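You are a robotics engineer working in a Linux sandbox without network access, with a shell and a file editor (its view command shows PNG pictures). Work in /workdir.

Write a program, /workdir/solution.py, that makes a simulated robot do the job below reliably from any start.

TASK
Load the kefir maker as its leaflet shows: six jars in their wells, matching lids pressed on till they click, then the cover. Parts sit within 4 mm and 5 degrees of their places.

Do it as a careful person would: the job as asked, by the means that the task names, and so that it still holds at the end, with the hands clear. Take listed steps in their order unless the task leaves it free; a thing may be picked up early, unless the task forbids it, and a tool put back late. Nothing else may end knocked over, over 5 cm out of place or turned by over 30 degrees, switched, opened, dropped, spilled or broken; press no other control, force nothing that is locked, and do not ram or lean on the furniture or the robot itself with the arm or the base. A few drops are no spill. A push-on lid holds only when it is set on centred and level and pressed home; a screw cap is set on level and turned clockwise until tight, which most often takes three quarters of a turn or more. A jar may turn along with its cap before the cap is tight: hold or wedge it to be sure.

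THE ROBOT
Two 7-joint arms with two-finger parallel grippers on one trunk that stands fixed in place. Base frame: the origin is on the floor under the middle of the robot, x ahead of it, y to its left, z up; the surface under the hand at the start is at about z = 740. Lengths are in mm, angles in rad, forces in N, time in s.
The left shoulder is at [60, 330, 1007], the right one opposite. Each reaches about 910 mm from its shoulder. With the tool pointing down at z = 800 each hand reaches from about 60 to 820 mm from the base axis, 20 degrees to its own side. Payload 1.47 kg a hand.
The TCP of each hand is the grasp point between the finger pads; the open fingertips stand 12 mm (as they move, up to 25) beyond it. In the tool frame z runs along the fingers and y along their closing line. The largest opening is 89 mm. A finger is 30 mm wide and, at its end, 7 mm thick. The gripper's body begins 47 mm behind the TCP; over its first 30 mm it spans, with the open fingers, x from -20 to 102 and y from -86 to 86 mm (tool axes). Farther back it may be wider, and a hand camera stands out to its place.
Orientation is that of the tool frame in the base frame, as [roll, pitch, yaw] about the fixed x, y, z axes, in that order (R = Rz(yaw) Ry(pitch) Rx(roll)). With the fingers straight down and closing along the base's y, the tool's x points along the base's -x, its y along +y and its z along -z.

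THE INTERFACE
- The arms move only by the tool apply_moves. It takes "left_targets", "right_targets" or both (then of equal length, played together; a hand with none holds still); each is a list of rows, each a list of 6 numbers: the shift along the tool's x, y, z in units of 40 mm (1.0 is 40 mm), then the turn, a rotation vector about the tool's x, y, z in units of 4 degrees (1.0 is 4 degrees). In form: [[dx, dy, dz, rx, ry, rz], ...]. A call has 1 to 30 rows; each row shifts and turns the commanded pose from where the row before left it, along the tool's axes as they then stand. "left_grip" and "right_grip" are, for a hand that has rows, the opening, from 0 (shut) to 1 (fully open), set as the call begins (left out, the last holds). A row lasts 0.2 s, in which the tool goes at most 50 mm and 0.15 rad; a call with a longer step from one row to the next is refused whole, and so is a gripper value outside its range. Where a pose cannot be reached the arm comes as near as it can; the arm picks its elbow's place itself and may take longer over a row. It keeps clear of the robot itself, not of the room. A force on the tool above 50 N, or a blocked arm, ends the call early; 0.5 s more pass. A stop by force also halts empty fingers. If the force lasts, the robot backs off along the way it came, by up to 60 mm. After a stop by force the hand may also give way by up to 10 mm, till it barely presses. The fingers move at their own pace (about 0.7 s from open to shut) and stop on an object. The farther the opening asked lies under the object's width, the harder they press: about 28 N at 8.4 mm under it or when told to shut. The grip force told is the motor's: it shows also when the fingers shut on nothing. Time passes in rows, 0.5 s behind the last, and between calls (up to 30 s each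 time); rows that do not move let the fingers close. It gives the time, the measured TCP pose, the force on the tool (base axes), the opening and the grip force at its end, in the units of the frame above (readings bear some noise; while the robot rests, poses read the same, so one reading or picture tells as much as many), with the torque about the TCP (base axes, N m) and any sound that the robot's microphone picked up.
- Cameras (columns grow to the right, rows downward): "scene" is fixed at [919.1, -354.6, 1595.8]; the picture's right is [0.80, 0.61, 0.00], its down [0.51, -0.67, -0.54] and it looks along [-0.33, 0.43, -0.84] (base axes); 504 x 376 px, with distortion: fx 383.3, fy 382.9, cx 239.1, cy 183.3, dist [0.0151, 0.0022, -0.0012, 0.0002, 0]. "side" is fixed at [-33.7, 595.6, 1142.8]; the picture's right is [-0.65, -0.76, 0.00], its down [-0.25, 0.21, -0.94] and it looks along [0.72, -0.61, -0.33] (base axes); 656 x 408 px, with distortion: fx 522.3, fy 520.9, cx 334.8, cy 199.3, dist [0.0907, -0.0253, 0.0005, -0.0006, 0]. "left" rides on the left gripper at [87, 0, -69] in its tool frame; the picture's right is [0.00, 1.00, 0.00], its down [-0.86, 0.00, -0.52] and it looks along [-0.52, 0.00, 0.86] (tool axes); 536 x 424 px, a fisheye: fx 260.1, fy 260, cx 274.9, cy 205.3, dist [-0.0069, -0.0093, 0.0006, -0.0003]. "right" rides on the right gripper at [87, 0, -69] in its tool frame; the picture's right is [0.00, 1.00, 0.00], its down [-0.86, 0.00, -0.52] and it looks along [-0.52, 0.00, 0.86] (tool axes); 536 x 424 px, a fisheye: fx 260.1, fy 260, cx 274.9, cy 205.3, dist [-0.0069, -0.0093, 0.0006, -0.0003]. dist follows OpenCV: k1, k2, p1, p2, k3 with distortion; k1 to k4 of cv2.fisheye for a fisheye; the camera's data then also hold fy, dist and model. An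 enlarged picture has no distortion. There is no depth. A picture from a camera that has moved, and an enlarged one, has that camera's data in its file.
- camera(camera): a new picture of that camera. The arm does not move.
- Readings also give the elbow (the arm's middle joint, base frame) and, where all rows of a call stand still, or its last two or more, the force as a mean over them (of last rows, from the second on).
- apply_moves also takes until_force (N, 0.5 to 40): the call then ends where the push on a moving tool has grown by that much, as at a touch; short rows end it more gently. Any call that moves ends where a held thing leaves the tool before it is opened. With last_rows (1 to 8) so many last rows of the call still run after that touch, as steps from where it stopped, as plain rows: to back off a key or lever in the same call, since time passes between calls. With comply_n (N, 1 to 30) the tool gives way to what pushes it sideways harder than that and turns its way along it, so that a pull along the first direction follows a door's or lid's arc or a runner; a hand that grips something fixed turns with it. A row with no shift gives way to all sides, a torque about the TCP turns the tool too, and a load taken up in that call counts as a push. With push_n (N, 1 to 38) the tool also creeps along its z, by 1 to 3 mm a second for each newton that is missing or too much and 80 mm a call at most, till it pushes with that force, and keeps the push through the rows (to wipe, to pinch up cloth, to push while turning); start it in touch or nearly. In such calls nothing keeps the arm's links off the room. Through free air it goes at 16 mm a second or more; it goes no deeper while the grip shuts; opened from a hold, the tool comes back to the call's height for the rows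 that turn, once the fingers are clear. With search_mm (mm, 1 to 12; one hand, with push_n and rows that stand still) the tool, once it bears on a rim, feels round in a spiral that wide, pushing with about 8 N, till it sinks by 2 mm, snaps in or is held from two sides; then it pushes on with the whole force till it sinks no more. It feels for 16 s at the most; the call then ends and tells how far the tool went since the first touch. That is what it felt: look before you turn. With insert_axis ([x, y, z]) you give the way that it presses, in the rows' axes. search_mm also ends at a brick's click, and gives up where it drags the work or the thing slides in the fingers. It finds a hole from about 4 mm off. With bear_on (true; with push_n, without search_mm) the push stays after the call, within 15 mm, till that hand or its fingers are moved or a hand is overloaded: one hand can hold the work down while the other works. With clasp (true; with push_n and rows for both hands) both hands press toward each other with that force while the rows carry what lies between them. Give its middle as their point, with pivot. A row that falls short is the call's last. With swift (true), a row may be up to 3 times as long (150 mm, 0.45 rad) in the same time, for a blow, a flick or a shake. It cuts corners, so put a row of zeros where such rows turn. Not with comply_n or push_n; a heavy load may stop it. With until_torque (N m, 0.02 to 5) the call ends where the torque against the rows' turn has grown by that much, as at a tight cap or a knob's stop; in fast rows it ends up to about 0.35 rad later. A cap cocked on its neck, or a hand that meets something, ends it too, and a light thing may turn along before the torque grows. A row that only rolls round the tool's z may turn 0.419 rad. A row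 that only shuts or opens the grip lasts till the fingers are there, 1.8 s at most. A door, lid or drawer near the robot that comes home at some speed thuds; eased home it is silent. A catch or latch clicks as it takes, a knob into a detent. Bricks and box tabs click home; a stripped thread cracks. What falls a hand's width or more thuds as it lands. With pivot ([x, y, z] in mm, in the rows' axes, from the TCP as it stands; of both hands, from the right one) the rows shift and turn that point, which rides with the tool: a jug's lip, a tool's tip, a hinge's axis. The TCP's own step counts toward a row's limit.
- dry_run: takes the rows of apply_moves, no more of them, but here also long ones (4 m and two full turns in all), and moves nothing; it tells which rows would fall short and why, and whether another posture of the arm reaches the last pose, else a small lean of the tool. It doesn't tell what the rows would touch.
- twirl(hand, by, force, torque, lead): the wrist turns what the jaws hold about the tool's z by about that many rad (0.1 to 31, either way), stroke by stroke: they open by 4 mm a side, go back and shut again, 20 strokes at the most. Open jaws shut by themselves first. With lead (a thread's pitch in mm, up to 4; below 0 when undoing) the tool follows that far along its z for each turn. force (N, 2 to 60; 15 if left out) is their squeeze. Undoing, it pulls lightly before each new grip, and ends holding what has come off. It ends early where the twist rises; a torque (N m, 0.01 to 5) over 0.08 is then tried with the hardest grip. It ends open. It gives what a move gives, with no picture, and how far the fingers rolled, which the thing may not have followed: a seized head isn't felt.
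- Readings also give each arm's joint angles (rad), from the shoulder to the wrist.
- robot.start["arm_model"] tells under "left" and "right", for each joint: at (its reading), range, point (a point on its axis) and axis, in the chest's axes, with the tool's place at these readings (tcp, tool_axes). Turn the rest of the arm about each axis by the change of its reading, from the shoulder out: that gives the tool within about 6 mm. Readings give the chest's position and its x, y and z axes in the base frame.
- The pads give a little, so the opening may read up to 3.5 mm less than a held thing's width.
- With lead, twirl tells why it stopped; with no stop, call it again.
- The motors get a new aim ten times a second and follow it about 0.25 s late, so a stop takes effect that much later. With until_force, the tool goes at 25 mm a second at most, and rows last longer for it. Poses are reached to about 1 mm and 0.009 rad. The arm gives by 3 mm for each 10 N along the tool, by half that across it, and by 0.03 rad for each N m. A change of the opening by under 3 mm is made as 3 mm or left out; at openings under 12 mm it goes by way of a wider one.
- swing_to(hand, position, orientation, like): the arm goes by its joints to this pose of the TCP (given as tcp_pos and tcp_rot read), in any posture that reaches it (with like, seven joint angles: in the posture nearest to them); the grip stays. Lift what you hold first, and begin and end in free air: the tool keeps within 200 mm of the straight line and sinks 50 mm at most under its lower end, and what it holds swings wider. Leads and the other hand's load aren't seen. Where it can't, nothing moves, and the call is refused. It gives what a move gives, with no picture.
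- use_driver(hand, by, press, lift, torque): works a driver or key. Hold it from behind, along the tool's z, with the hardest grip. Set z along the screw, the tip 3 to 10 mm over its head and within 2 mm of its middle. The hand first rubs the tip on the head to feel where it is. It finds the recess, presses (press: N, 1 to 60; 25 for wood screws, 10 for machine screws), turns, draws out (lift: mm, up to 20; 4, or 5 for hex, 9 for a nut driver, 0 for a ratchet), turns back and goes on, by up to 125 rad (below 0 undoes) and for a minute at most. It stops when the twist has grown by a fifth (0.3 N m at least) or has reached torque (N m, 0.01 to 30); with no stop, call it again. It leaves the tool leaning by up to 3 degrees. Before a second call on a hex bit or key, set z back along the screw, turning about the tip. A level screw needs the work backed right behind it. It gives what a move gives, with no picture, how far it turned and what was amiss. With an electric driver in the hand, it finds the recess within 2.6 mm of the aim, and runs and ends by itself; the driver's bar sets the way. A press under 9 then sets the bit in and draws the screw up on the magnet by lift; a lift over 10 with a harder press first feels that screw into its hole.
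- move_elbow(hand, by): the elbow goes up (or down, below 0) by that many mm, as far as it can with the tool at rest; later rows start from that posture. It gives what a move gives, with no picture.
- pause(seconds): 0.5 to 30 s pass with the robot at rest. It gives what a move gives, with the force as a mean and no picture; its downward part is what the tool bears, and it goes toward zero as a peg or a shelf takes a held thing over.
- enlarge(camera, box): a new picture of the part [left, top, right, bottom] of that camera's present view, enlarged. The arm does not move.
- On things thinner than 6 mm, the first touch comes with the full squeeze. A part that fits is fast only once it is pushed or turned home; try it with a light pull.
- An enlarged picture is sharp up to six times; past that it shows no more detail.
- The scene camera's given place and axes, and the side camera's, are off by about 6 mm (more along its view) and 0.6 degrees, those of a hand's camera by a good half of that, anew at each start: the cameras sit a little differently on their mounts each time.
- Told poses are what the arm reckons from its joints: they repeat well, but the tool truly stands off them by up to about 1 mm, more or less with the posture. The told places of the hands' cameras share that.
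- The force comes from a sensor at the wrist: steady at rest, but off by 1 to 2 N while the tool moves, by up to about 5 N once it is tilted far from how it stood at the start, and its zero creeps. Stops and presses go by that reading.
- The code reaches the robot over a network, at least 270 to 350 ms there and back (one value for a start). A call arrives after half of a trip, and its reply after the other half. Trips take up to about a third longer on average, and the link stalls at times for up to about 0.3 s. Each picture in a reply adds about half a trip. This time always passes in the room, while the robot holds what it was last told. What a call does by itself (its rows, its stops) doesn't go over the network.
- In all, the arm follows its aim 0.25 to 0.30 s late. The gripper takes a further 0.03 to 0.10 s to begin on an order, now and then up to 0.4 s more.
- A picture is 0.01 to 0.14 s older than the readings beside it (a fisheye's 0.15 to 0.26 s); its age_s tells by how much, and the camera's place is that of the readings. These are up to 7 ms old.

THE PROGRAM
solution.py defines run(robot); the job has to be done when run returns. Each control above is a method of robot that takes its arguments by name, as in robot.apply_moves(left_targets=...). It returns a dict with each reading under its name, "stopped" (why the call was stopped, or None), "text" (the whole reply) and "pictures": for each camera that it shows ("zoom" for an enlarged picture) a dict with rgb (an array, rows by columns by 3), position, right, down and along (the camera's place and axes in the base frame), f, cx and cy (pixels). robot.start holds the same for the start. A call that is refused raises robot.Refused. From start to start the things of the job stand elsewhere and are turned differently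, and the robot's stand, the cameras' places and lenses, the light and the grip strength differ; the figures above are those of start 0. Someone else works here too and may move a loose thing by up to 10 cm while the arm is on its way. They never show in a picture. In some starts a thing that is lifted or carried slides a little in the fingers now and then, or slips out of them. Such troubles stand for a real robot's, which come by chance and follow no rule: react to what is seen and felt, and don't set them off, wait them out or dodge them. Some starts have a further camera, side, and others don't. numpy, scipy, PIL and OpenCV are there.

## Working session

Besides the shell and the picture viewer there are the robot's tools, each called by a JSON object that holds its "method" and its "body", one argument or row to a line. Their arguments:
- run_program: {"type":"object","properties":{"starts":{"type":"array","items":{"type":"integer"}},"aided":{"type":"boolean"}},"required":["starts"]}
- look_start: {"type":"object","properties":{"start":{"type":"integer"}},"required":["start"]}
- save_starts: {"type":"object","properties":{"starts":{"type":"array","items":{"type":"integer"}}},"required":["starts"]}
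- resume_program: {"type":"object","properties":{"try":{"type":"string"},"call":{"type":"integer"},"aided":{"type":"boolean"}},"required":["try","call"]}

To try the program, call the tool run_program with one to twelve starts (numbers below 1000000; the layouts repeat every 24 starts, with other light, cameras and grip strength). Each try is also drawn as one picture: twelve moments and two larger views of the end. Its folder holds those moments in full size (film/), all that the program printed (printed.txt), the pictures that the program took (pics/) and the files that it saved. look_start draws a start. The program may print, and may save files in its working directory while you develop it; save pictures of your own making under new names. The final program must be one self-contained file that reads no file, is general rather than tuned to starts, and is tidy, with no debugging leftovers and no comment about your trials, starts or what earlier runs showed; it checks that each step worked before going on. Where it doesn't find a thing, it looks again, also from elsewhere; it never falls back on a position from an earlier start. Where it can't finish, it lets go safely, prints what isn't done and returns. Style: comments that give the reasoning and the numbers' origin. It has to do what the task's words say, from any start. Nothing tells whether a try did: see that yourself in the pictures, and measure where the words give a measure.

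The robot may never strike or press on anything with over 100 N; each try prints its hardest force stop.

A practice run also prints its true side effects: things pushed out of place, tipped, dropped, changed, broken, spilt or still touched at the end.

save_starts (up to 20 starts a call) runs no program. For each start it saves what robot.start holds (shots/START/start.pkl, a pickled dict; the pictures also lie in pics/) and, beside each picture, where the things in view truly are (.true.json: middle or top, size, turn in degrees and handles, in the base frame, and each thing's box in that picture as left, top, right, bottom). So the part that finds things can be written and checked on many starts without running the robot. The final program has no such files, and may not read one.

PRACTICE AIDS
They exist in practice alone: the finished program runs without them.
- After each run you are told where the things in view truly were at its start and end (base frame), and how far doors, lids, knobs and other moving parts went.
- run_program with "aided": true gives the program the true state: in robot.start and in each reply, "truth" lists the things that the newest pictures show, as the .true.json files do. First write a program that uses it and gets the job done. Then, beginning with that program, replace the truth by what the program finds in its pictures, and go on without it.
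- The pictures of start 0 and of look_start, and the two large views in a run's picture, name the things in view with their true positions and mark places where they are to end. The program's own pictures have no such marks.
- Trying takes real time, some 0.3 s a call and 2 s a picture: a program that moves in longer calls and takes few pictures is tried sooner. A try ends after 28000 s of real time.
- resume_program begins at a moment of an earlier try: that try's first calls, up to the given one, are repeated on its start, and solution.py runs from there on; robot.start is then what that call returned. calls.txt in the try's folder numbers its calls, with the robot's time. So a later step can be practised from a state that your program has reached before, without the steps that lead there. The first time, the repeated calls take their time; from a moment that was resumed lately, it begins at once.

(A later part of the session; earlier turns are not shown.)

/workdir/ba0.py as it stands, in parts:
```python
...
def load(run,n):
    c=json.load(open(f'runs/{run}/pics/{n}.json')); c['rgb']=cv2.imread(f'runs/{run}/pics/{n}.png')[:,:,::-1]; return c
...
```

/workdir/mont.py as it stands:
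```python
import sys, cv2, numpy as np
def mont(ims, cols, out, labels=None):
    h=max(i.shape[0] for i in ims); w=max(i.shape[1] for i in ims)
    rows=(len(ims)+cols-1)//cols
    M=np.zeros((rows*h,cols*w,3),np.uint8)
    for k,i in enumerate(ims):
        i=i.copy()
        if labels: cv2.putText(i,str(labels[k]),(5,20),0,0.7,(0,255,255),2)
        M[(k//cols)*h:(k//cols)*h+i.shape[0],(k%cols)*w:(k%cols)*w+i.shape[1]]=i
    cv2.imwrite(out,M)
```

```bash
cd /workdir; for s in 1 4 7; do echo "#### $s"; grep -v '^\.\.\.' runs/011_start$s/printed.txt | grep -E 'TROUBLE|lost|lies|TIPPED|MOVED|MAKER|dry False' | cut -c1-200; grep slide runs/011_start$s/printed.txt | awk '{printf "%s;", $0}' | tr -s ' ' | sed 's/slide//g;s/tilt/t/g;s/yaw/y/g'; echo; done; grep -v '^\.\.\.' runs/011_start4/printed.txt | grep -B9 -A1 TROUBLE | cut -c1-170 | tail -24
```

```text
#### 1
TROUBLE the right arm stopped: stopped in row 6 (right hand): the held thing left the tool; the commanded pose is now the measured one
 130.2 r lost [ 447.8 -280.1  905.8] F [-0.1, 0.0, 0.1] op 0.0 16.3 elb 1298 J [ 1.  -0.3 -0.8  2.4 -0.3  0.9  0.2] 
   lies [{'name': 'plain kefir jar', 'centre': [447.0, -272.0, 775.0], 'size': [52.0, 52.0, 71.0], 'yaw': -118.0, 'tilt': 0, 'foot_top_z': [740.0, 811.0]}] []
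TROUBLE no hold
 176.4 r lost [ 500.3 -189.1  805.8] F [0.3, 0.0, 0.4] op 0.0 22.4 elb 1272 J [ 1.1  0.3 -0.8  2.3  0.4  0.7  0.2] 
   lies [{'name': 'plain kefir jar', 'centre': [562.0, -181.0, 775.0], 'size': [52.0, 52.0, 71.0], 'yaw': -9.0, 'tilt': 0, 'foot_top_z': [740.0, 811.0]}] []
TROUBLE the left arm stopped: stopped in row 8 (left hand): the held thing left the tool; the commanded pose is now the measured one
 415.6 l lost [443.1 254.5 877.5] F [-0.5, 0.2, -0.6] op 6.0 3.0 elb 1303 J [ 0.8 -0.2 -0.6  2.5 -0.1  0.8  0. ] 
   lies [{'name': 'kefir jar lid', 'centre': [444.0, 276.0, 747.0], 'size': [54.0, 54.0, 15.0], 'yaw': -5.0, 'tilt': 0, 'foot_top_z': [740.0, 755.0]}] ['snap', 'snap']
  [-1.1 0.3 -0.3] t 0 y 0.0;  [-0.7 -0.5 0. ] t 0 y 4.3;  [-0.5 -0.2 0.2] t 0 y -0.1;  [ 0.4 -0. 0.1] t 0 y 0.0;  [-0.8 0.1 0.4] t 0 y 0.0;  [0. 1.5 0.1] t 0 y 0.1;  [-0.1 -0.7 0.1] t 0 y 0.0;  [-0.4 -0.3 -0.2] t 0 y -0.4;  [-2. 1.1 0.3] t 0 y 5.7;  [ 0.6 -0. 0.2] t 0 y 0.0;  [-0.2 -0.4 1.1] t 0 y 0.0;  [ 0.6 -0.4 -0.1] t 0 y 0.0;  [0.4 0.6 0. ] t 0 y -0.0;
#### 4
TROUBLE the right arm stopped: stopped in row 6 (right hand): the held thing left the tool; the commanded pose is now the measured one
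  66.4 r lost [ 592.7 -182.9  905.4] F [-0.1, 0.1, -0.1] op 0.0 15.4 elb 1262 J [ 0.8  0.4 -0.6  1.8  0.2  1.  -0.3] 
   lies [{'name': 'cherry kefir jar', 'centre': [600.0, -192.0, 775.0], 'size': [52.0, 52.0, 71.0], 'yaw': -76.0, 'tilt': 0, 'foot_top_z': [740.0, 811.0]}] []
TROUBLE the left arm fell short by 29 mm
 324.4 l lost [497.8 -39.2 837.8] F [-12.5, 10.4, 44.8] op 51.6 16.0 elb 1242 J [ 0.8  0.5 -0.2  1.8  0.1  0.9 -0.1] 
    print('TROUBLE',e); say(arm,'lost'); arm.take_aim_from_readings(); arm.grip(89); arm.grip(89); arm.move(arm.pose.at_height(980)); T=shot(arm,'lost',arm.look())+truth()
  [ 0. -0.7 -0.3] t 0 y 0.0;  [-0.1 0.9 0.3] t 0 y -0.7;  [ 0.1 -0.2 -0.6] t 0 y -0.0;  [-1. -0.5 -5.5] t 3 y 0.3;  [-0.5 1. -0.2] t 0 y 0.0;  [ 1.9 -1.2 -0.3] t 0 y -0.3;  [-0.1 3.5 0.6] t 0 y -1.3;  [-1.3 3.4 0.2] t 0 y 1.1;  [ 1.7 3.1 51.4] t 4 y 4.9;
#### 7
  [-0.6 0.5 -0.5] t 0 y 0.0;  [-0.4 -0.3 0.1] t 0 y -1.0;  [ 0.3 -1.4 -0.3] t 0 y 0.0;  [-0.9 -0.8 -0.1] t 0 y -0.7;  [-0.4 0.5 0.5] t 0 y 0.0;  [-0.3 -0.1 -0.3] t 0 y -0.3;  [-0.7 0.3 -0.5] t 0 y 1.4;  [-0.5 0.4 0.1] t 0 y 0.0;  [-0. 0.1 0.3] t 0 y 0.1;  [ 0.1 -0.9 -0.3] t 0 y -0.3;  [ 0.6 -0.3 -0.1] t 0 y -1.0;  [-0.1 0.6 -0. ] t 0 y -0.0;  [ 0.4 -0.1 0.4] t 0 y -0.2;
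--
   slide [-1.3  3.4  0.2] tilt 0 yaw 1.1
 300.0 l down True high 1.3 off [ 0. -0.] [569.1  30.8 843.5] F [-0.4, 0.0, 1.0] op 53.2 27.6 elb 1232 J [ 0.7  0.5 -0.2  1.7  0.1  0.9 -0.3] 
 302.7 l pressed high 0.1 [569.3  30.3 842.3] F [-0.9, 0.0, 1.6] op 53.2 27.8 elb 1232 J [ 0.7  0.5 -0.2  1.7  0.1  0.9 -0.3] snap
   end [0.4 0.3 0. ] 0
== white lid [620. 168. 740.] -> [495.4 -38.  817. ] left spin [-45. -45.   0.] [ 23.2 131.   11.  122.2]
   dry True
 317.0 l gripped [621.3 169.4 766.5] F [-0.2, 0.1, 0.1] op 53.2 27.6 elb 1208 J [ 0.5  0.7 -0.2  1.7  0.2  0.8 -0.6] 
 321.2 l over [495.8 -37.6 876.6] F [-0.1, -0.1, -0.2] op 51.6 18.3 elb 1253 J [ 0.9  0.4 -0.2  1.8  0.1  1.  -0.1] 
   slide [ 1.7  3.1 51.4] tilt 4 yaw 4.9
TROUBLE the left arm fell short by 29 mm
 324.4 l lost [497.8 -39.2 837.8] F [-12.5, 10.4, 44.8] op 51.6 16.0 elb 1242 J [ 0.8  0.5 -0.2  1.8  0.1  0.9 -0.1] 
--

During handling of the above exception, another exception occurred:

Traceback (most recent call last):
  File "solution.py", line 533, in run
    print('TROUBLE',e); say(arm,'lost'); arm.take_aim_from_readings(); arm.grip(89); arm.grip(89); arm.move(arm.pose.at_height(980)); T=shot(arm,'lost',arm.look())+truth(
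                                                                                                   ~~~~~~~~^^^^^^^^^^^^^^^^^^^^^^^^^
```

```bash
cd /workdir; cat > sh.py <<'E'
import pickle,cv2,numpy as np
from mont import mont
def shots(run): return pickle.load(open(f'runs/{run}/shots.pkl','rb'))
def bgr(s): return s['picture']['rgb'][:,:,::-1].copy()
def show(ims,cols,w=None,labels=None,out='v/a.png'):
    if w: ims=[cv2.resize(i,None,fx=w/i.shape[1],fy=w/i.shape[1],interpolation=cv2.INTER_AREA) for i in ims]
    mont(ims,cols,out,labels)
E
python3 - <<'E'
from sh import *
I=[];L=[]
for r in ('011_start1','011_start4','011_start7'):
    S=shots(r)
    for k,c in (('jar','white'),('jar','yellow'),('lid','pink'),('lid','white'),('lid','yellow'),('cover','green')):
        m=[s for s in S if s['tag']=='held' and s['kind']==k and s['colour']==c]
        I.append(bgr(m[0]) if m else np.zeros((536,536,3),np.uint8))
show(I,6,300)
E
```

```text
(no output)
```

View /workdir/v/a.png

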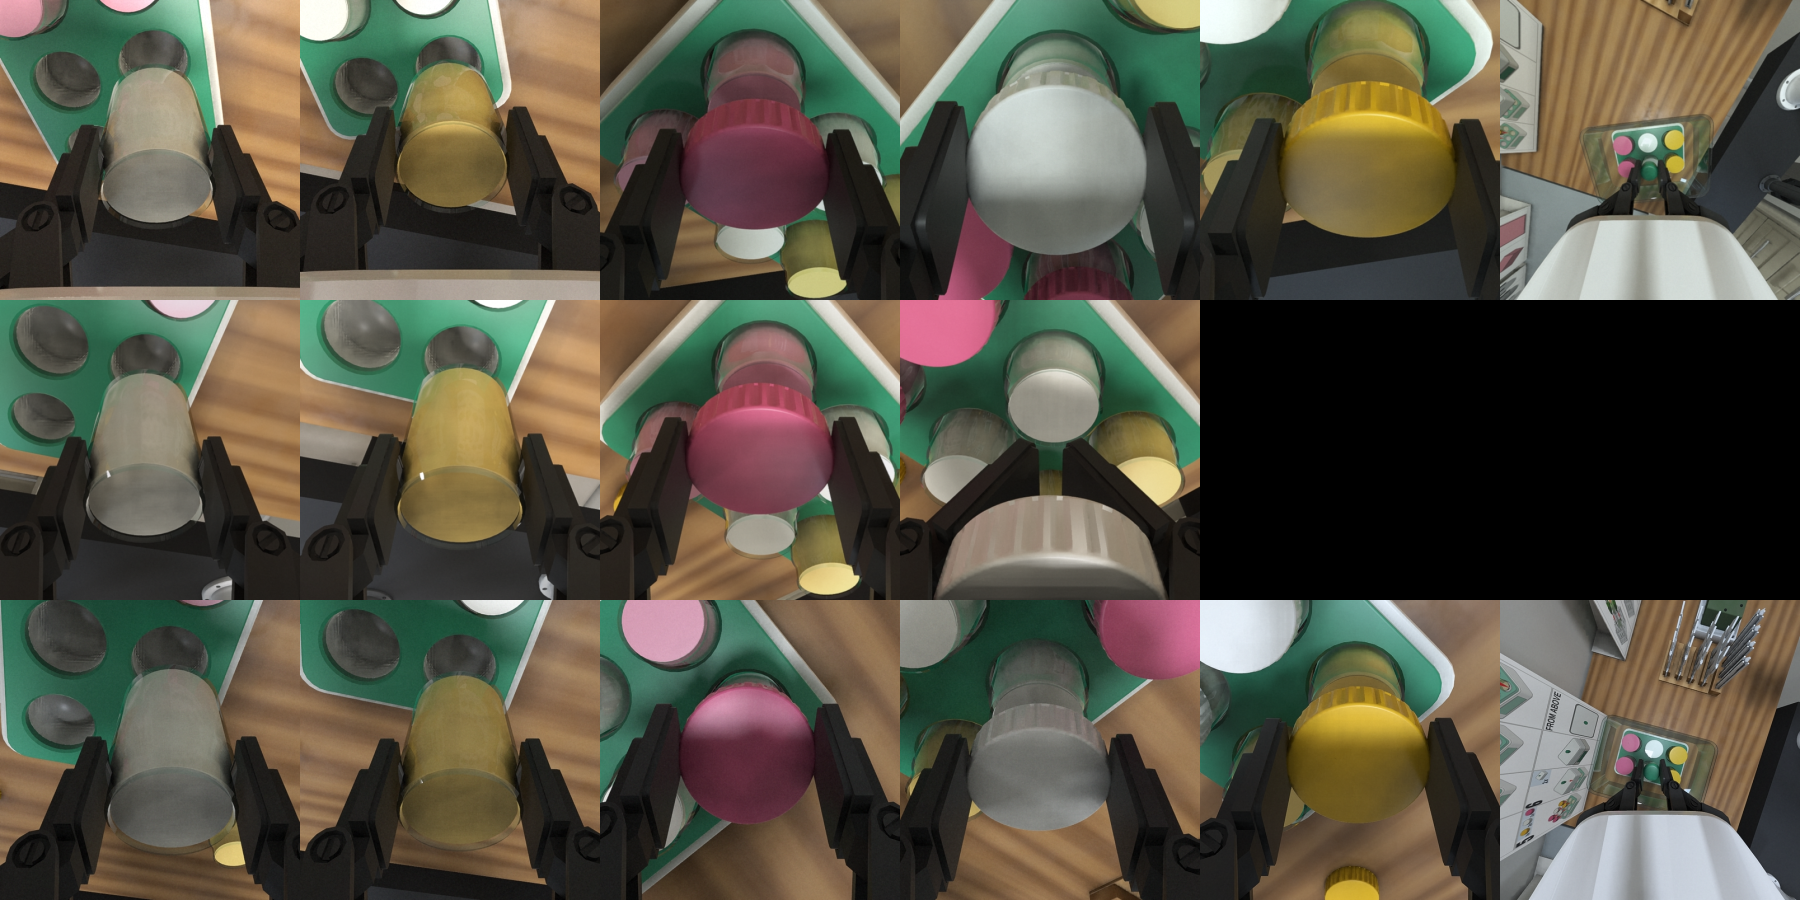

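```bash
cd /workdir && ls && cat src/a_base.py src/b_view.py
```

```text
ba0.py
col.py
dev_truth.py
exp1.py
exp2.py
exp3.py
exp4.py
exp5.py
lib0.py
mont.py
pics
runs
sh.py
shots
solution.py
src
start0
tr.py
v
"""Load the kefir maker as its leaflet shows.

Seen from the maker's labelled side, the leaflet puts the cherry (pink) jars in the left pair of wells, the plain
(white) ones in the middle and the apricot (yellow) ones on the right, in that order; then each jar gets the lid of
its colour, then the cover goes on.

Everything is found with the two hand cameras. Each part is looked at again just before it is gripped, and it is
measured in the fingers, together with the maker, just before it is set down, so errors of the arm cancel.
Lengths are in mm, forces in N and angles in rad.
"""
import cv2
import numpy as np
from scipy.ndimage import map_coordinates
from scipy.optimize import least_squares
from scipy.spatial.transform import Rotation

TABLE = 740.0                       # height of the table top, from the task's description
HANDS = ("left", "right")
COLOURS = ("pink", "white", "yellow")   # the leaflet's order of the jars, which is also left to right

# The maker, measured on the part. Its frame: origin on the table under its middle, x along it, label toward -y.
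BODY_HALF = np.array([122.0, 86.0])     # the white body
DECK_HALF = np.array([112.6, 76.6])     # the green deck
DECK_CORNER = 18.0
LEDGE_Z, DECK_Z = 47.0, 55.0            # the cover sits on the ledge, round the deck
WELL_PITCH, WELL_RADIUS = 72.0, 27.0
WELL_FLOOR_Z = 18.0
WELLS = [(colour, np.array([(i - 1) * WELL_PITCH, side * WELL_PITCH / 2]))
         for i, colour in enumerate(COLOURS) for side in (1, -1)]

# The cover, measured on the part. Its frame: origin in the middle of its open underside, x along it.
COVER_HALF = np.array([118.5, 82.5])
COVER_CORNER = 22.0
COVER_ROOF_Z = 58.0


class Kind:
    """What a kind of part measures where it is gripped, and how it is handled."""

    def __init__(self, name, width, height, tip_z, seat_z, approach, release):
        self.name = name
        self.width, self.height = width, height
        self.tip_z = tip_z          # height of the fingers' lowest corner over the part's foot
        self.seat_z = seat_z        # height of its foot over the table once it is in place
        self.approach = approach    # opening to reach for it: 10 mm or more to spare on each side
        self.release = release      # opening to let it go: little, for the neighbours are near


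# A seated jar stands 37 mm deep, so the fingers end 7 mm over the deck. A lid is gripped 3 mm clear of the table,
# the cover's knob 5 mm clear of the roof. A lid sinks 12 mm over the jar's neck.
JAR = Kind("jar", width=52.0, height=71.0, tip_z=44.0, seat_z=WELL_FLOOR_Z, approach=76.0, release=62.0)
LID = Kind("lid", width=54.0, height=15.0, tip_z=3.0, seat_z=WELL_FLOOR_Z + 59.0, approach=74.0, release=63.0)
COVER = Kind("cover", width=28.0, height=84.0, tip_z=63.0, seat_z=LEDGE_Z, approach=54.0, release=50.0)

UP = np.array([0.0, 0.0, 1.0])


class Trouble(Exception):
    """A step did not go as planned; the job looks again and tries anew."""


# ---------------------------------------------------------------------------------------------------- geometry

def rotation(vector):
    return Rotation.from_rotvec(vector).as_matrix()


def turn(yaw):
    return rotation(UP * yaw)


def heading(yaw):
    return np.array([np.cos(yaw), np.sin(yaw), 0.0])


def wrap(angle, period=2 * np.pi):
    return (angle + period / 2) % period - period / 2


def unit(vectors):
    return vectors / (np.linalg.norm(vectors, axis=-1, keepdims=True) + 1e-12)


def apart(a, b):
    """Distance between two places, seen from above."""
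    return float(np.linalg.norm(np.asarray(a)[:2] - np.asarray(b)[:2]))


def ramp(values, low, high):
    return np.clip((values - low) / (high - low), 0.0, 1.0)


def box_distance(xy, half, corner):
    """Signed distance of points from a rectangle with round corners."""
    over = np.abs(xy) - (half - corner)
    return np.linalg.norm(np.maximum(over, 0), axis=-1) + np.minimum(over.max(axis=-1), 0) - corner


class Frame:
    """A rigid placement: where a body's origin lies and how its axes stand."""

    def __init__(self, pos, axes=None):
        self.pos = np.array(pos, float)
        self.axes = np.eye(3) if axes is None else axes

    @property
    def yaw(self):
        return float(np.arctan2(self.axes[1, 0], self.axes[0, 0]))

    @property
    def lean(self):
        return float(np.arccos(np.clip(self.axes[2, 2], -1, 1)))

    def outer(self, points):
        return np.asarray(points) @ self.axes.T + self.pos

    def inner(self, points):
        return (np.asarray(points) - self.pos) @ self.axes

    def __matmul__(self, other):
        return Frame(self.outer(other.pos), self.axes @ other.axes)

    def inverse(self):
        return Frame(-self.pos @ self.axes, self.axes.T)

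    def nudged(self, step):
        """Shifted by step[:3] and turned about its own origin by step[3:], both in the outer axes."""
        return Frame(self.pos + step[:3], rotation(step[3:]) @ self.axes)


class Part:
    """A jar, a lid or the cover, and where its foot was last seen."""

    def __init__(self, kind, colour, frame):
        self.kind, self.colour, self.frame = kind, colour, frame

    def __str__(self):
        return "cover" if self.kind is COVER else f"{self.colour} {self.kind.name}"


# ---------------------------------------------------------------------------------------------------- pictures

def camera_frame(picture):
    axes = np.column_stack([picture["right"], picture["down"], picture["along"]])
    return Frame(picture["position"], Rotation.from_matrix(axes).as_matrix())


class View:
    """A hand camera's picture. Its pose is the tool's reading with the camera's mount, so that whatever is found
    in it lies in the same frame in which the tool is steered."""

    def __init__(self, picture, tool, mount):
        self.picture = picture
        self.size = np.array(picture["rgb"].shape[1::-1])
        self.tool = tool
        self.camera = tool @ mount
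        self.maps = {}

    def project(self, points, camera=None):
        lens = self.picture
        x, y, z = np.moveaxis((camera or self.camera).inner(points), -1, 0)
        if lens.get("model") == "fisheye":
            radius = np.hypot(x, y) + 1e-9
            angle = np.arctan2(radius, z)
            scale = angle * np.polyval([*lens["dist"][::-1], 1.0], angle ** 2) / radius
        else:
            scale = 1.0 / np.maximum(z, 1e-3)
        return np.stack([lens["cx"] + lens["f"] * x * scale, lens["cy"] + lens.get("fy", lens["f"]) * y * scale], -1)
```

```bash
cd /workdir && cat src/c_arm.py dev_truth.py
```

```text
# -------------------------------------------------------------------------------------------------------- arms

MAX_OPENING = 89.0
ROW_MM, ROW_RAD = 40.0, np.radians(4.0)     # the units of a row, from the interface
ROW_TURN = 0.14                             # a row may turn 0.15 rad
PAD_HALF_WIDTH = 15.0


def tool_axes(yaw, tilt):
    """Fingers down with the camera on the side `yaw`, then swung toward that side by `tilt` (the camera rises)."""
    x = heading(yaw)
    y = np.cross(-UP, x)
    return rotation(y * tilt) @ np.column_stack([x, y, -UP])


class Pose(Frame):
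    """A pose of the tool. Its yaw is not wrapped, so a path between two poses turns the way the wrist can."""

    def __init__(self, pos, spin, tilt=0.0):
        super().__init__(pos, tool_axes(spin, tilt))
        self.spin, self.tilt = spin, tilt

    def shifted(self, by):
        return Pose(self.pos + by, self.spin, self.tilt)

    def at_height(self, z):
        return self.shifted(UP * (z - self.pos[2]))

    def toward(self, other, share):
        return Pose(self.pos + share * (other.pos - self.pos), self.spin + share * (other.spin - self.spin),
                    self.tilt + share * (other.tilt - self.tilt))


def tip_length(opening):
    """How far the fingertips stand beyond the TCP: they swing on 55 mm links, from 12 mm (open) to 25 mm."""
    return np.sqrt(55.0 ** 2 - ((opening - 20.0) / 2) ** 2) - 30.1


def holding(kind, foot, spin, tilt):
    """The tool pose that holds an upright part whose foot is at `foot`.

    The pads touch a round part along an upright line. That line runs through the pad's middle when the tool is
    upright, and ever nearer to its lowest corner as it tilts, where the pad covers most of it.
    """
    tip = tip_length(kind.width)
    cos, sin = np.cos(tilt), np.sin(tilt)
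    ahead = tip * sin - PAD_HALF_WIDTH * cos * tilt / np.radians(50.0)
    over = kind.tip_z + tip * cos + PAD_HALF_WIDTH * abs(sin)
    return Pose(foot - ahead * heading(spin) + over * UP, spin, tilt)


def gripper_points(opening):
    """Points on the gripper's skin in the tool frame, from the robot's description and its pictures."""
    tip = tip_length(opening)
    # Distance from the fingertip, and thickness there: pad, backing, then the links that flare outward.
    finger = [(0, 7), (5, 7), (10, 13), (20, 13), (32, 13), (45, 18), (53, 27), (61, 36), (77, 47), (95, 42)]
    points = [(x, side * (opening / 2 + y), tip - back) for back, thick in finger for y in (0, thick)
              for x in (-15, -7, 0, 7, 15) for side in (-1, 1)]
    points += [(x, y, -47) for x in (-22, 0, 22) for y in (-52, -26, 0, 26, 52)]
    points += [(x, y, z) for x in (72, 87, 102) for y in (-15, 0, 15) for z in (-47, -85)]
    points += [(r * np.cos(a), 55 * np.sin(a), z) for z, r in ((-80, 38), (-125, 60), (-170, 60), (-230, 55))
               for a in np.arange(12) * np.pi / 6]
    return np.array(points, float)


class Link:
    """The robot, with its latest readings and what it heard."""

    def __init__(self, robot):
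        self.robot = robot
        self.last = robot.start
        self.sounds = []

    def apply(self, **order):
        try:
            self.last = self.robot.apply_moves(**order)
        except self.robot.Refused as refusal:
            raise Trouble(f"a move was refused: {refusal}") from refusal
        if self.last.get("heard"):
            self.sounds.append(str(self.last["heard"]))
        return self.last["stopped"]


class Arm:
    """One arm with its gripper and camera."""

    def __init__(self, link, name):
        self.link, self.name = link, name
        self.side = 1 if name == "left" else -1
        start = link.robot.start
        joints = np.array(start["arm_model"][name]["point"])
        self.shoulder = np.array(start["chest position"]) + joints[0]
        self.span = np.linalg.norm(joints[3] - joints[0]) + np.linalg.norm(joints[4] - joints[3])
        self.mount = self.tool.inverse() @ camera_frame(start["pictures"][name])
        self.lens = start["pictures"][name]
        self.aim = None
        self.take_aim_from_readings()

    def read(self, what):
        return self.link.last[f"{self.name}_{what}"]

    @property
    def tool(self):
        return Frame(self.read("tcp_pos"), Rotation.from_euler("xyz", self.read("tcp_rot")).as_matrix())

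    def outward(self, pos):
        """The direction from the shoulder to a place; with the camera on that side the wrist is in mid-range."""
        return float(np.arctan2(pos[1] - self.shoulder[1], pos[0] - self.shoulder[0]))

    def pose_of(self, frame):
        """The Pose nearest to a frame; the last joint tells which way round the wrist is wound."""
        wound = self.outward(frame.pos) + self.side * self.read("joint angles")[6]
        y = frame.axes[:, 1]
        spin = wound + wrap(np.arctan2(y[0], -y[1]) - wound)
        return Pose(frame.pos, spin, float(np.arcsin(np.clip(frame.axes[2, 0], -1, 1))))

    def take_aim_from_readings(self):
        self.aim = self.tool

    @property
    def pose(self):
        return self.pose_of(self.aim)

    def slack(self, pose):
        """How much the arm has left to stretch at a pose. The wrist lies 247 mm behind the TCP and 76 mm aside."""
        back = pose.pos - 247.0 * pose.axes[:, 2] - self.shoulder
        along = back @ pose.axes[:, 2]
        return self.span - np.hypot(along, np.sqrt(max(back @ back - along ** 2, 0.0)) - 76.0)

    def steps(self, poses, pace):
        """The frames that the rows pass on the way through the poses, easing in and out of each leg."""
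        frames, here = [], self.pose
        for pose in poses:
            swing = np.hypot(pose.spin - here.spin, pose.tilt - here.tilt)
            need = max(np.linalg.norm(pose.pos - here.pos) / pace, swing / ROW_TURN)
            shares = [1.0] if need <= 1 else [0.35, 0.7] + [1.0] * max(0, int(np.ceil(need - 2.1))) + [0.7, 0.35]
            frames += [here.toward(pose, share) for share in np.cumsum(shares) / np.sum(shares)]
            here = pose
        return frames

    def rows(self, frames):
        rows = []
        for before, after in zip([self.aim] + frames, frames):
            step = before.inverse() @ after
            rows.append([*map(float, step.pos / ROW_MM),
                         *map(float, Rotation.from_matrix(step.axes).as_rotvec() / ROW_RAD)])
        return rows

    def can_follow(self, poses):
        """Ask the robot whether the poses are in reach, one after the other."""
        frames, here = [], self.pose
        for pose in poses:
            count = 1 + int(abs(pose.spin - here.spin) / 0.8)
            frames += [here.toward(pose, (i + 1) / count) for i in range(count)]
            here = pose
        try:
            reply = self.link.robot.dry_run(**{f"{self.name}_targets": self.rows(frames)})
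        except self.link.robot.Refused:
            return False
        return "fall short" not in reply["text"]

    def play(self, frames, opening=None, **options):
        """Send rows, 30 to a call; returns why they were stopped, or None."""
        if opening is not None:
            options[f"{self.name}_grip"] = float(opening / MAX_OPENING)
        for first in range(0, len(frames), 30):
            batch = frames[first:first + 30]
            stopped = self.link.apply(**{f"{self.name}_targets": self.rows(batch)}, **options)
            if stopped:
                self.aim = self.stop_on([self.aim] + batch)
                return stopped
            self.aim = batch[-1]
        return None

    def stop_on(self, frames):
        """After a stop the commanded pose lies on the rows' line, as far along as the tool got."""
        tool = self.tool
        if all(np.allclose(frame.axes, frames[0].axes, atol=0.01) for frame in frames):
            line = unit(frames[-1].pos - frames[0].pos)
            spot = frames[0].pos + line * (line @ (tool.pos - frames[0].pos))
            if np.linalg.norm(spot - tool.pos) < 2.5:
                return Frame(spot, frames[-1].axes)
        return tool

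    def move(self, *poses, pace=40.0, opening=None):
        """Go through free air; a last row at rest lets the arm settle before it is read."""
        frames = self.steps(poses, pace)
        stopped = self.play(frames + frames[-1:], opening)
        if stopped:
            raise Trouble(f"the {self.name} arm stopped: {stopped}")
        miss = np.linalg.norm(self.tool.pos - self.aim.pos)
        if miss > 2.5:
            self.take_aim_from_readings()
        if miss > 8.0:
            raise Trouble(f"the {self.name} arm fell short by {miss:.0f} mm")

    def feel(self, pose, force, pace=4.0):
        """Go slowly to a pose, but stop at a touch of that force; returns whether it touched."""
        here = self.pose
        count = max(1, int(np.ceil(np.linalg.norm(pose.pos - here.pos) / pace)))
        stopped = self.play([here.toward(pose, (i + 1) / count) for i in range(count)], until_force=force)
        if stopped and "as much as was asked" not in stopped:
            raise Trouble(f"the {self.name} arm stopped: {stopped}")
        return bool(stopped)

    def grip(self, opening):
        """A row that only works the grip lasts till the fingers are there."""
        self.play([self.aim], opening)

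    def holds(self, kind):
        """The pads give, so the opening may read 3.5 mm under the part's width."""
        return -4.0 < self.read("opening") - kind.width < 2.0 and self.read("grasp_force") > 8.0

    def look(self, centre=None, half=None):
        """A picture from the hand's camera: the whole of it, or the square of that half width in pixels."""
        robot = self.link.robot
        if centre is None:
            return View(robot.camera(camera=self.name)["pictures"][self.name], self.tool, self.mount)
        size = np.array(self.lens["rgb"].shape[1::-1])
        half = min(half, size.min() / 2 - 1)
        centre = np.clip(centre, half, size - half)
        box = [int(edge) for edge in (*(centre - half), *(centre + half))]
        return View(robot.enlarge(camera=self.name, box=box)["pictures"]["zoom"], self.tool, self.mount)

    def pixel(self, points):
        """Where points would lie in the whole picture if it were taken now."""
        return View(self.lens, self.tool, self.mount).project(points)

    def look_at(self, points, margin=12.0):
        """An enlarged picture that takes in the points."""
        pixels = self.pixel(points)
        low, high = pixels.min(axis=0), pixels.max(axis=0)
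        return self.look((low + high) / 2, (high - low).max() / 2 + margin)


import pickle, os
np.set_printoptions(precision=1,suppress=True,linewidth=170)
class Rec:
    def __init__(s,robot): s.r=robot; s.start=robot.start; s.Refused=robot.Refused; s.truth={}; s.last=robot.start
    def __getattr__(s,n):
        def f(**k):
            r=getattr(s.r,n)(**k); s.reply=r; return r
        return f
def clearance(points,maker,parts):
    local=maker.inner(points)
    gaps=[points[:,2]-TABLE+20, np.maximum(box_distance(local[:,:2],BODY_HALF,25),local[:,2]-DECK_Z+ -0)+0]
    gaps[1]=np.where(local[:,2]>DECK_Z+2,np.maximum(gaps[1],12),gaps[1])
    for p in parts:
        l=p.frame.inner(points)
        gaps.append(np.maximum(np.hypot(l[:,0],l[:,1])-p.kind.width/2,l[:,2]-p.kind.height))
        if p.kind is COVER: gaps.append(np.maximum(box_distance(l[:,:2],COVER_HALF,COVER_CORNER),l[:,2]-COVER_ROOF_Z))
    return min(g.min() for g in gaps)
def run(robot):
    rb=Rec(robot); link=Link(rb); arms={h:Arm(link,h) for h in HANDS}; shots=[]
    def truth():
        return robot.camera(camera='scene')['truth']
    def shot(arm,tag,view,**info):
        shots.append(dict(tag=tag,hand=arm.name,picture=view.picture,pos=view.tool.pos,axes=view.tool.axes,mpos=arm.mount.pos,maxes=arm.mount.axes,opening=arm.read('opening'),truth=rb.reply.get('truth'),**info))
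        return rb.reply.get('truth')
    def say(arm,tag): print('%6.1f'%link.last['time'],arm.name[0],tag,np.array(arm.read('tcp_pos')),'F',arm.read('contact_force'),'op',arm.read('opening'),arm.read('grasp_force'),'elb',int(arm.read('elbow')[2]),'J',np.round(arm.read('joint angles'),1),link.last.get('heard',''))
    def frame(t): return Frame(t['centre'][:2]+[t['foot_top_z'][0]],turn(np.radians(t['yaw'])))
    def park(arm):
        arm.move(arm.pose.at_height(max(arm.pose.pos[2],950)),Pose([400,arm.side*450,1050],-arm.side*0.3,0.3),opening=89)
    try:
        T=robot.start['truth']
        maker=frame([t for t in T if t['name']=='kefir maker'][0])
        for h,arm in arms.items():
            p=np.array([500,arm.side*170,1040.]); arm.move(Pose(p,0,np.radians(30))); say(arm,'survey')
        for h,arm in arms.items(): 
            T=T+shot(arm,'survey',arm.look())
        parts=[]
        for t in T:
            if 'kefir' not in t['name'] or t['name']=='kefir maker' or 'leaf' in t['name']: continue
            f=frame(t)
            if any(apart(f.pos,p.frame.pos)<10 for p in parts): continue
            if 'cover' in t['name']: parts.append(Part(COVER,'green',f))
            elif 'lid' in t['name']:
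                s=shots[0]; v=View(s['picture'],Frame(s['pos'],s['axes']),arms['left'].mount); u,w=v.project(f.pos+UP*15); c=np.log(s['picture']['rgb'][int(w),int(u)]+4.)
                parts.append(Part(LID,'pink' if c[0]-c[1]>.3 else 'yellow' if c[1]-c[2]>.5 else 'white',f))
            else: parts.append(Part(JAR,{'ch':'pink','pl':'white','ap':'yellow'}[t['name'][:2]],f))
        print([(str(p),p.frame.pos[:2]) for p in parts])
        for h in HANDS:
            arm=arms[h]; park(arms['left' if h=='right' else 'right'])
            p=maker.pos+UP*210
            while arm.slack(Pose(p,0))<25: p=p-10*heading(arm.outward(p))
            for rel in (0,-1.8,1.8):
                arm.move(Pose(p,arm.outward(p)+rel)); say(arm,'cal')
                shot(arm,'cal',arm.look_at(maker.outer([[x*122,y*86,55] for x in(-1,1) for y in(-1,1)])))
        jobs=[(JAR,c,w) for c,w in WELLS]+[(LID,c,w) for c,w in WELLS]+[(COVER,'green',np.zeros(2))]
        active=arms['right']; done=[]; skipped=[]
        for kind,colour,well in jobs:
          if kind is LID and tuple(well) in skipped: continue
          for attempt in range(3):
           try:
            part=[p for p in parts if p.kind is kind and p.colour==colour and p not in done][0]
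            seat=maker.outer([*well,kind.seat_z]); others=[p for p in parts if p is not part]
            plans=[]
            for arm in arms.values():
                for tilt in np.radians([0,10,20,30,38,46]):
                    def opts(foot,opening,spins,obst):
                        o=[]; G=gripper_points(opening)
                        for s in spins:
                            q=holding(kind,foot,s,tilt); sl=min(arm.slack(q),arm.slack(q.shifted(UP*100)))
                            if sl<12 or abs(s-arm.outward(foot))>2.15: continue
                            c=clearance(q.outer(G),maker,obst)
                            if c>2.5: o.append((max(0,14-c)**2*.3+max(0,50-sl)*.2+abs(s-arm.outward(foot))*2,q,c,sl))
                        return o
                    S=np.radians(np.arange(-210,211,7.5))
                    for cg,g,c1,s1 in sorted(opts(part.frame.pos,kind.approach,S,others),key=lambda o:o[0])[:8]:
                        if kind is COVER: P=opts(seat,kind.release,[g.spin+wrap(maker.yaw-part.frame.yaw,np.pi)+k*np.pi for k in(-1,0,1)],[])
                        else:
                            if 'cache' not in dir() or cache[0]!=(arm.name,tilt,id(part),attempt): cache=((arm.name,tilt,id(part),attempt),opts(seat,kind.release,S,[p for p in others if apart(p.frame.pos,seat)>10]))
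                            P=cache[1]
                        for cp,q,c2,s2 in P: plans.append((cg+cp+np.degrees(tilt)*.5+abs(q.spin-g.spin)*3+(0 if arm is active else 6),arm,g,q,(c1,s1,c2,s2)))
            plans.sort(key=lambda o:o[0]); cost,arm,g,q,info=plans[0]
            print('==',part,part.frame.pos,'->',seat,arm.name,'spin',np.degrees([g.spin,q.spin,g.tilt]),np.array(info))
            if arm is not active: park(active); active=arm
            hover=g.shifted(UP*100)
            top=max(arm.pose.pos[2],hover.pos[2],900)
            way=[arm.pose.at_height(top),hover.at_height(top),hover]
            print('   dry',arm.can_follow(way+[g,hover,q.shifted(UP*100),q]))
            for k in range(3):
                arm.move(*way,opening=kind.approach)
                T=shot(arm,'hover',arm.look(),kind=kind.name,colour=colour,at=part.frame.pos)
                near=sorted([t for t in T if kind.name==t['name'].split()[-1]],key=lambda t:apart(t['centre'],part.frame.pos))
                near=[t for t in near if all(apart(t['centre'],o.frame.pos)>8 for o in others)]
                if near[0]['tilt']>5: raise RuntimeError('tipped %s'%near[0])
                d=apart(near[0]['centre'],part.frame.pos); part.frame=frame(near[0])
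                g=holding(kind,part.frame.pos,g.spin,g.tilt); hover=g.shifted(UP*100); way=[hover]
                if d<8: break
                print('   MOVED',d,near[0])
            r=130 if kind is COVER else 45
            shot(arm,'close',arm.look_at(part.frame.outer([[x*r,y*r*(.7 if kind is COVER else 1),z] for x in(-1,1) for y in(-1,1) for z in (0,kind.height)]),0),kind=kind.name,colour=colour,at=part.frame.pos)
            arm.move(g.shifted(UP*(kind.height-kind.tip_z+12)),pace=25)
            if arm.feel(g,5,5): raise Trouble('touched on the way down')
            arm.grip(0); say(arm,'gripped')
            if not arm.holds(kind): raise Trouble('no hold')
            held=arm.tool.inverse()@part.frame
            carry=max(TABLE+106,seat[2]+(55 if kind is not LID else 35))
            if kind is COVER: q=holding(kind,seat,g.spin+wrap(maker.yaw-part.frame.yaw-q.spin+g.spin,np.pi)+q.spin-g.spin,g.tilt)
            up=g.shifted(UP*(carry-part.frame.pos[2])); over=q.shifted(UP*(carry-seat[2]))
            arm.move(up,over,pace=30); say(arm,'over')
            hf=arm.tool@held
            T=shot(arm,'place',arm.look(),kind=kind.name,colour=colour,at=hf.pos,hpos=held.pos,haxes=held.axes,seat=seat)
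            r=130 if kind is COVER else 36
            shot(arm,'held',arm.look_at(hf.outer([[x*r,y*r*(.7 if kind is COVER else 1),z] for x in(-1,1) for y in(-1,1) for z in (0,kind.height)]),0),kind=kind.name,colour=colour,at=hf.pos,hpos=held.pos,haxes=held.axes,seat=seat)
            t=min([t for t in T if kind.name==t['name'].split()[-1]],key=lambda t:np.linalg.norm(np.array(t['centre'])-hf.outer(UP*kind.height/2)))
            slide=np.array(t['centre'])-hf.outer(UP*kind.height/2); print('   slide',slide@turn(q.spin),'tilt',t['tilt'],'yaw %.1f'%np.degrees(wrap(np.radians(t['yaw'])-hf.yaw)))
            m=[t for t in T if t['name']=='kefir maker'][0]
            if apart(m['centre'],maker.pos)>1.5: print('   MAKER',m); maker=frame(m); seat=maker.outer([*well,kind.seat_z])
            q=q.shifted(seat-(q@held).pos-(slide if np.linalg.norm(slide)>2 else 0))
            gap={'jar':43,'lid':17,'cover':14}[kind.name]
            arm.move(q.shifted(UP*gap),pace=20); err=q.shifted(UP*gap).pos-arm.tool.pos; err[2]=0
            q=q.shifted(err); arm.move(q.shifted(UP*(gap-1)))
            touched=arm.feel(q.shifted(-UP*8),6,3); say(arm,'down %s high %.1f off %s'%(touched,arm.tool.pos[2]-q.pos[2],arm.tool.pos[:2]-q.pos[:2]+err[:2]))
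            if kind is LID or arm.tool.pos[2]-q.pos[2]>4:
                arm.feel(arm.pose.shifted(-UP*45),26 if kind is LID else 12,2); say(arm,'pressed high %.1f'%(arm.tool.pos[2]-q.pos[2]))
            arm.grip(kind.release); arm.move(arm.pose.shifted(UP*70),pace=20)
            T=shot(arm,'after',arm.look(),kind=kind.name,colour=colour,at=seat)
            t=min([t for t in T if kind.name==t['name'].split()[-1]],key=lambda t:apart(t['centre'],seat)); print('   end',frame(t).pos-seat,t['tilt'])
            part.frame=frame(t); done.append(part); break
           except Trouble as e:
            print('TROUBLE',e); say(arm,'lost'); arm.take_aim_from_readings(); arm.grip(89); arm.grip(89); arm.move(arm.pose.at_height(980)); T=shot(arm,'lost',arm.look())+truth()
            near=[t for t in T if kind.name==t['name'].split()[-1] and all(apart(t['centre'],o.frame.pos)>8 or abs(t['foot_top_z'][0]-o.frame.pos[2])>5 for o in others)]; print('   lies',near[:1],link.sounds[-2:])
            if near[0]['tilt']>5:
                print('TIPPED',near[0]); part.frame=frame(near[0]); p=part.frame.pos*[1,1,0]+UP*900
                while arm.slack(Pose(p,arm.outward(p),.5))<20: p=p-10*heading(arm.outward(p))
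                arm.move(Pose(p,arm.outward(p),.5)); shot(arm,'tipped',arm.look(),kind=kind.name,colour=colour); shot(arm,'tipped',arm.look_at(part.frame.outer([[x*50,y*50,25] for x in(-1,1) for y in(-1,1)])),kind=kind.name,colour=colour)
                done.append(part); skipped.append(tuple(well)); break
            part.frame=frame(near[0])
        park(active)
    finally:
        print('\n'*3+'.'*2500)
        pickle.dump(shots,open('shots.pkl','wb'))
```

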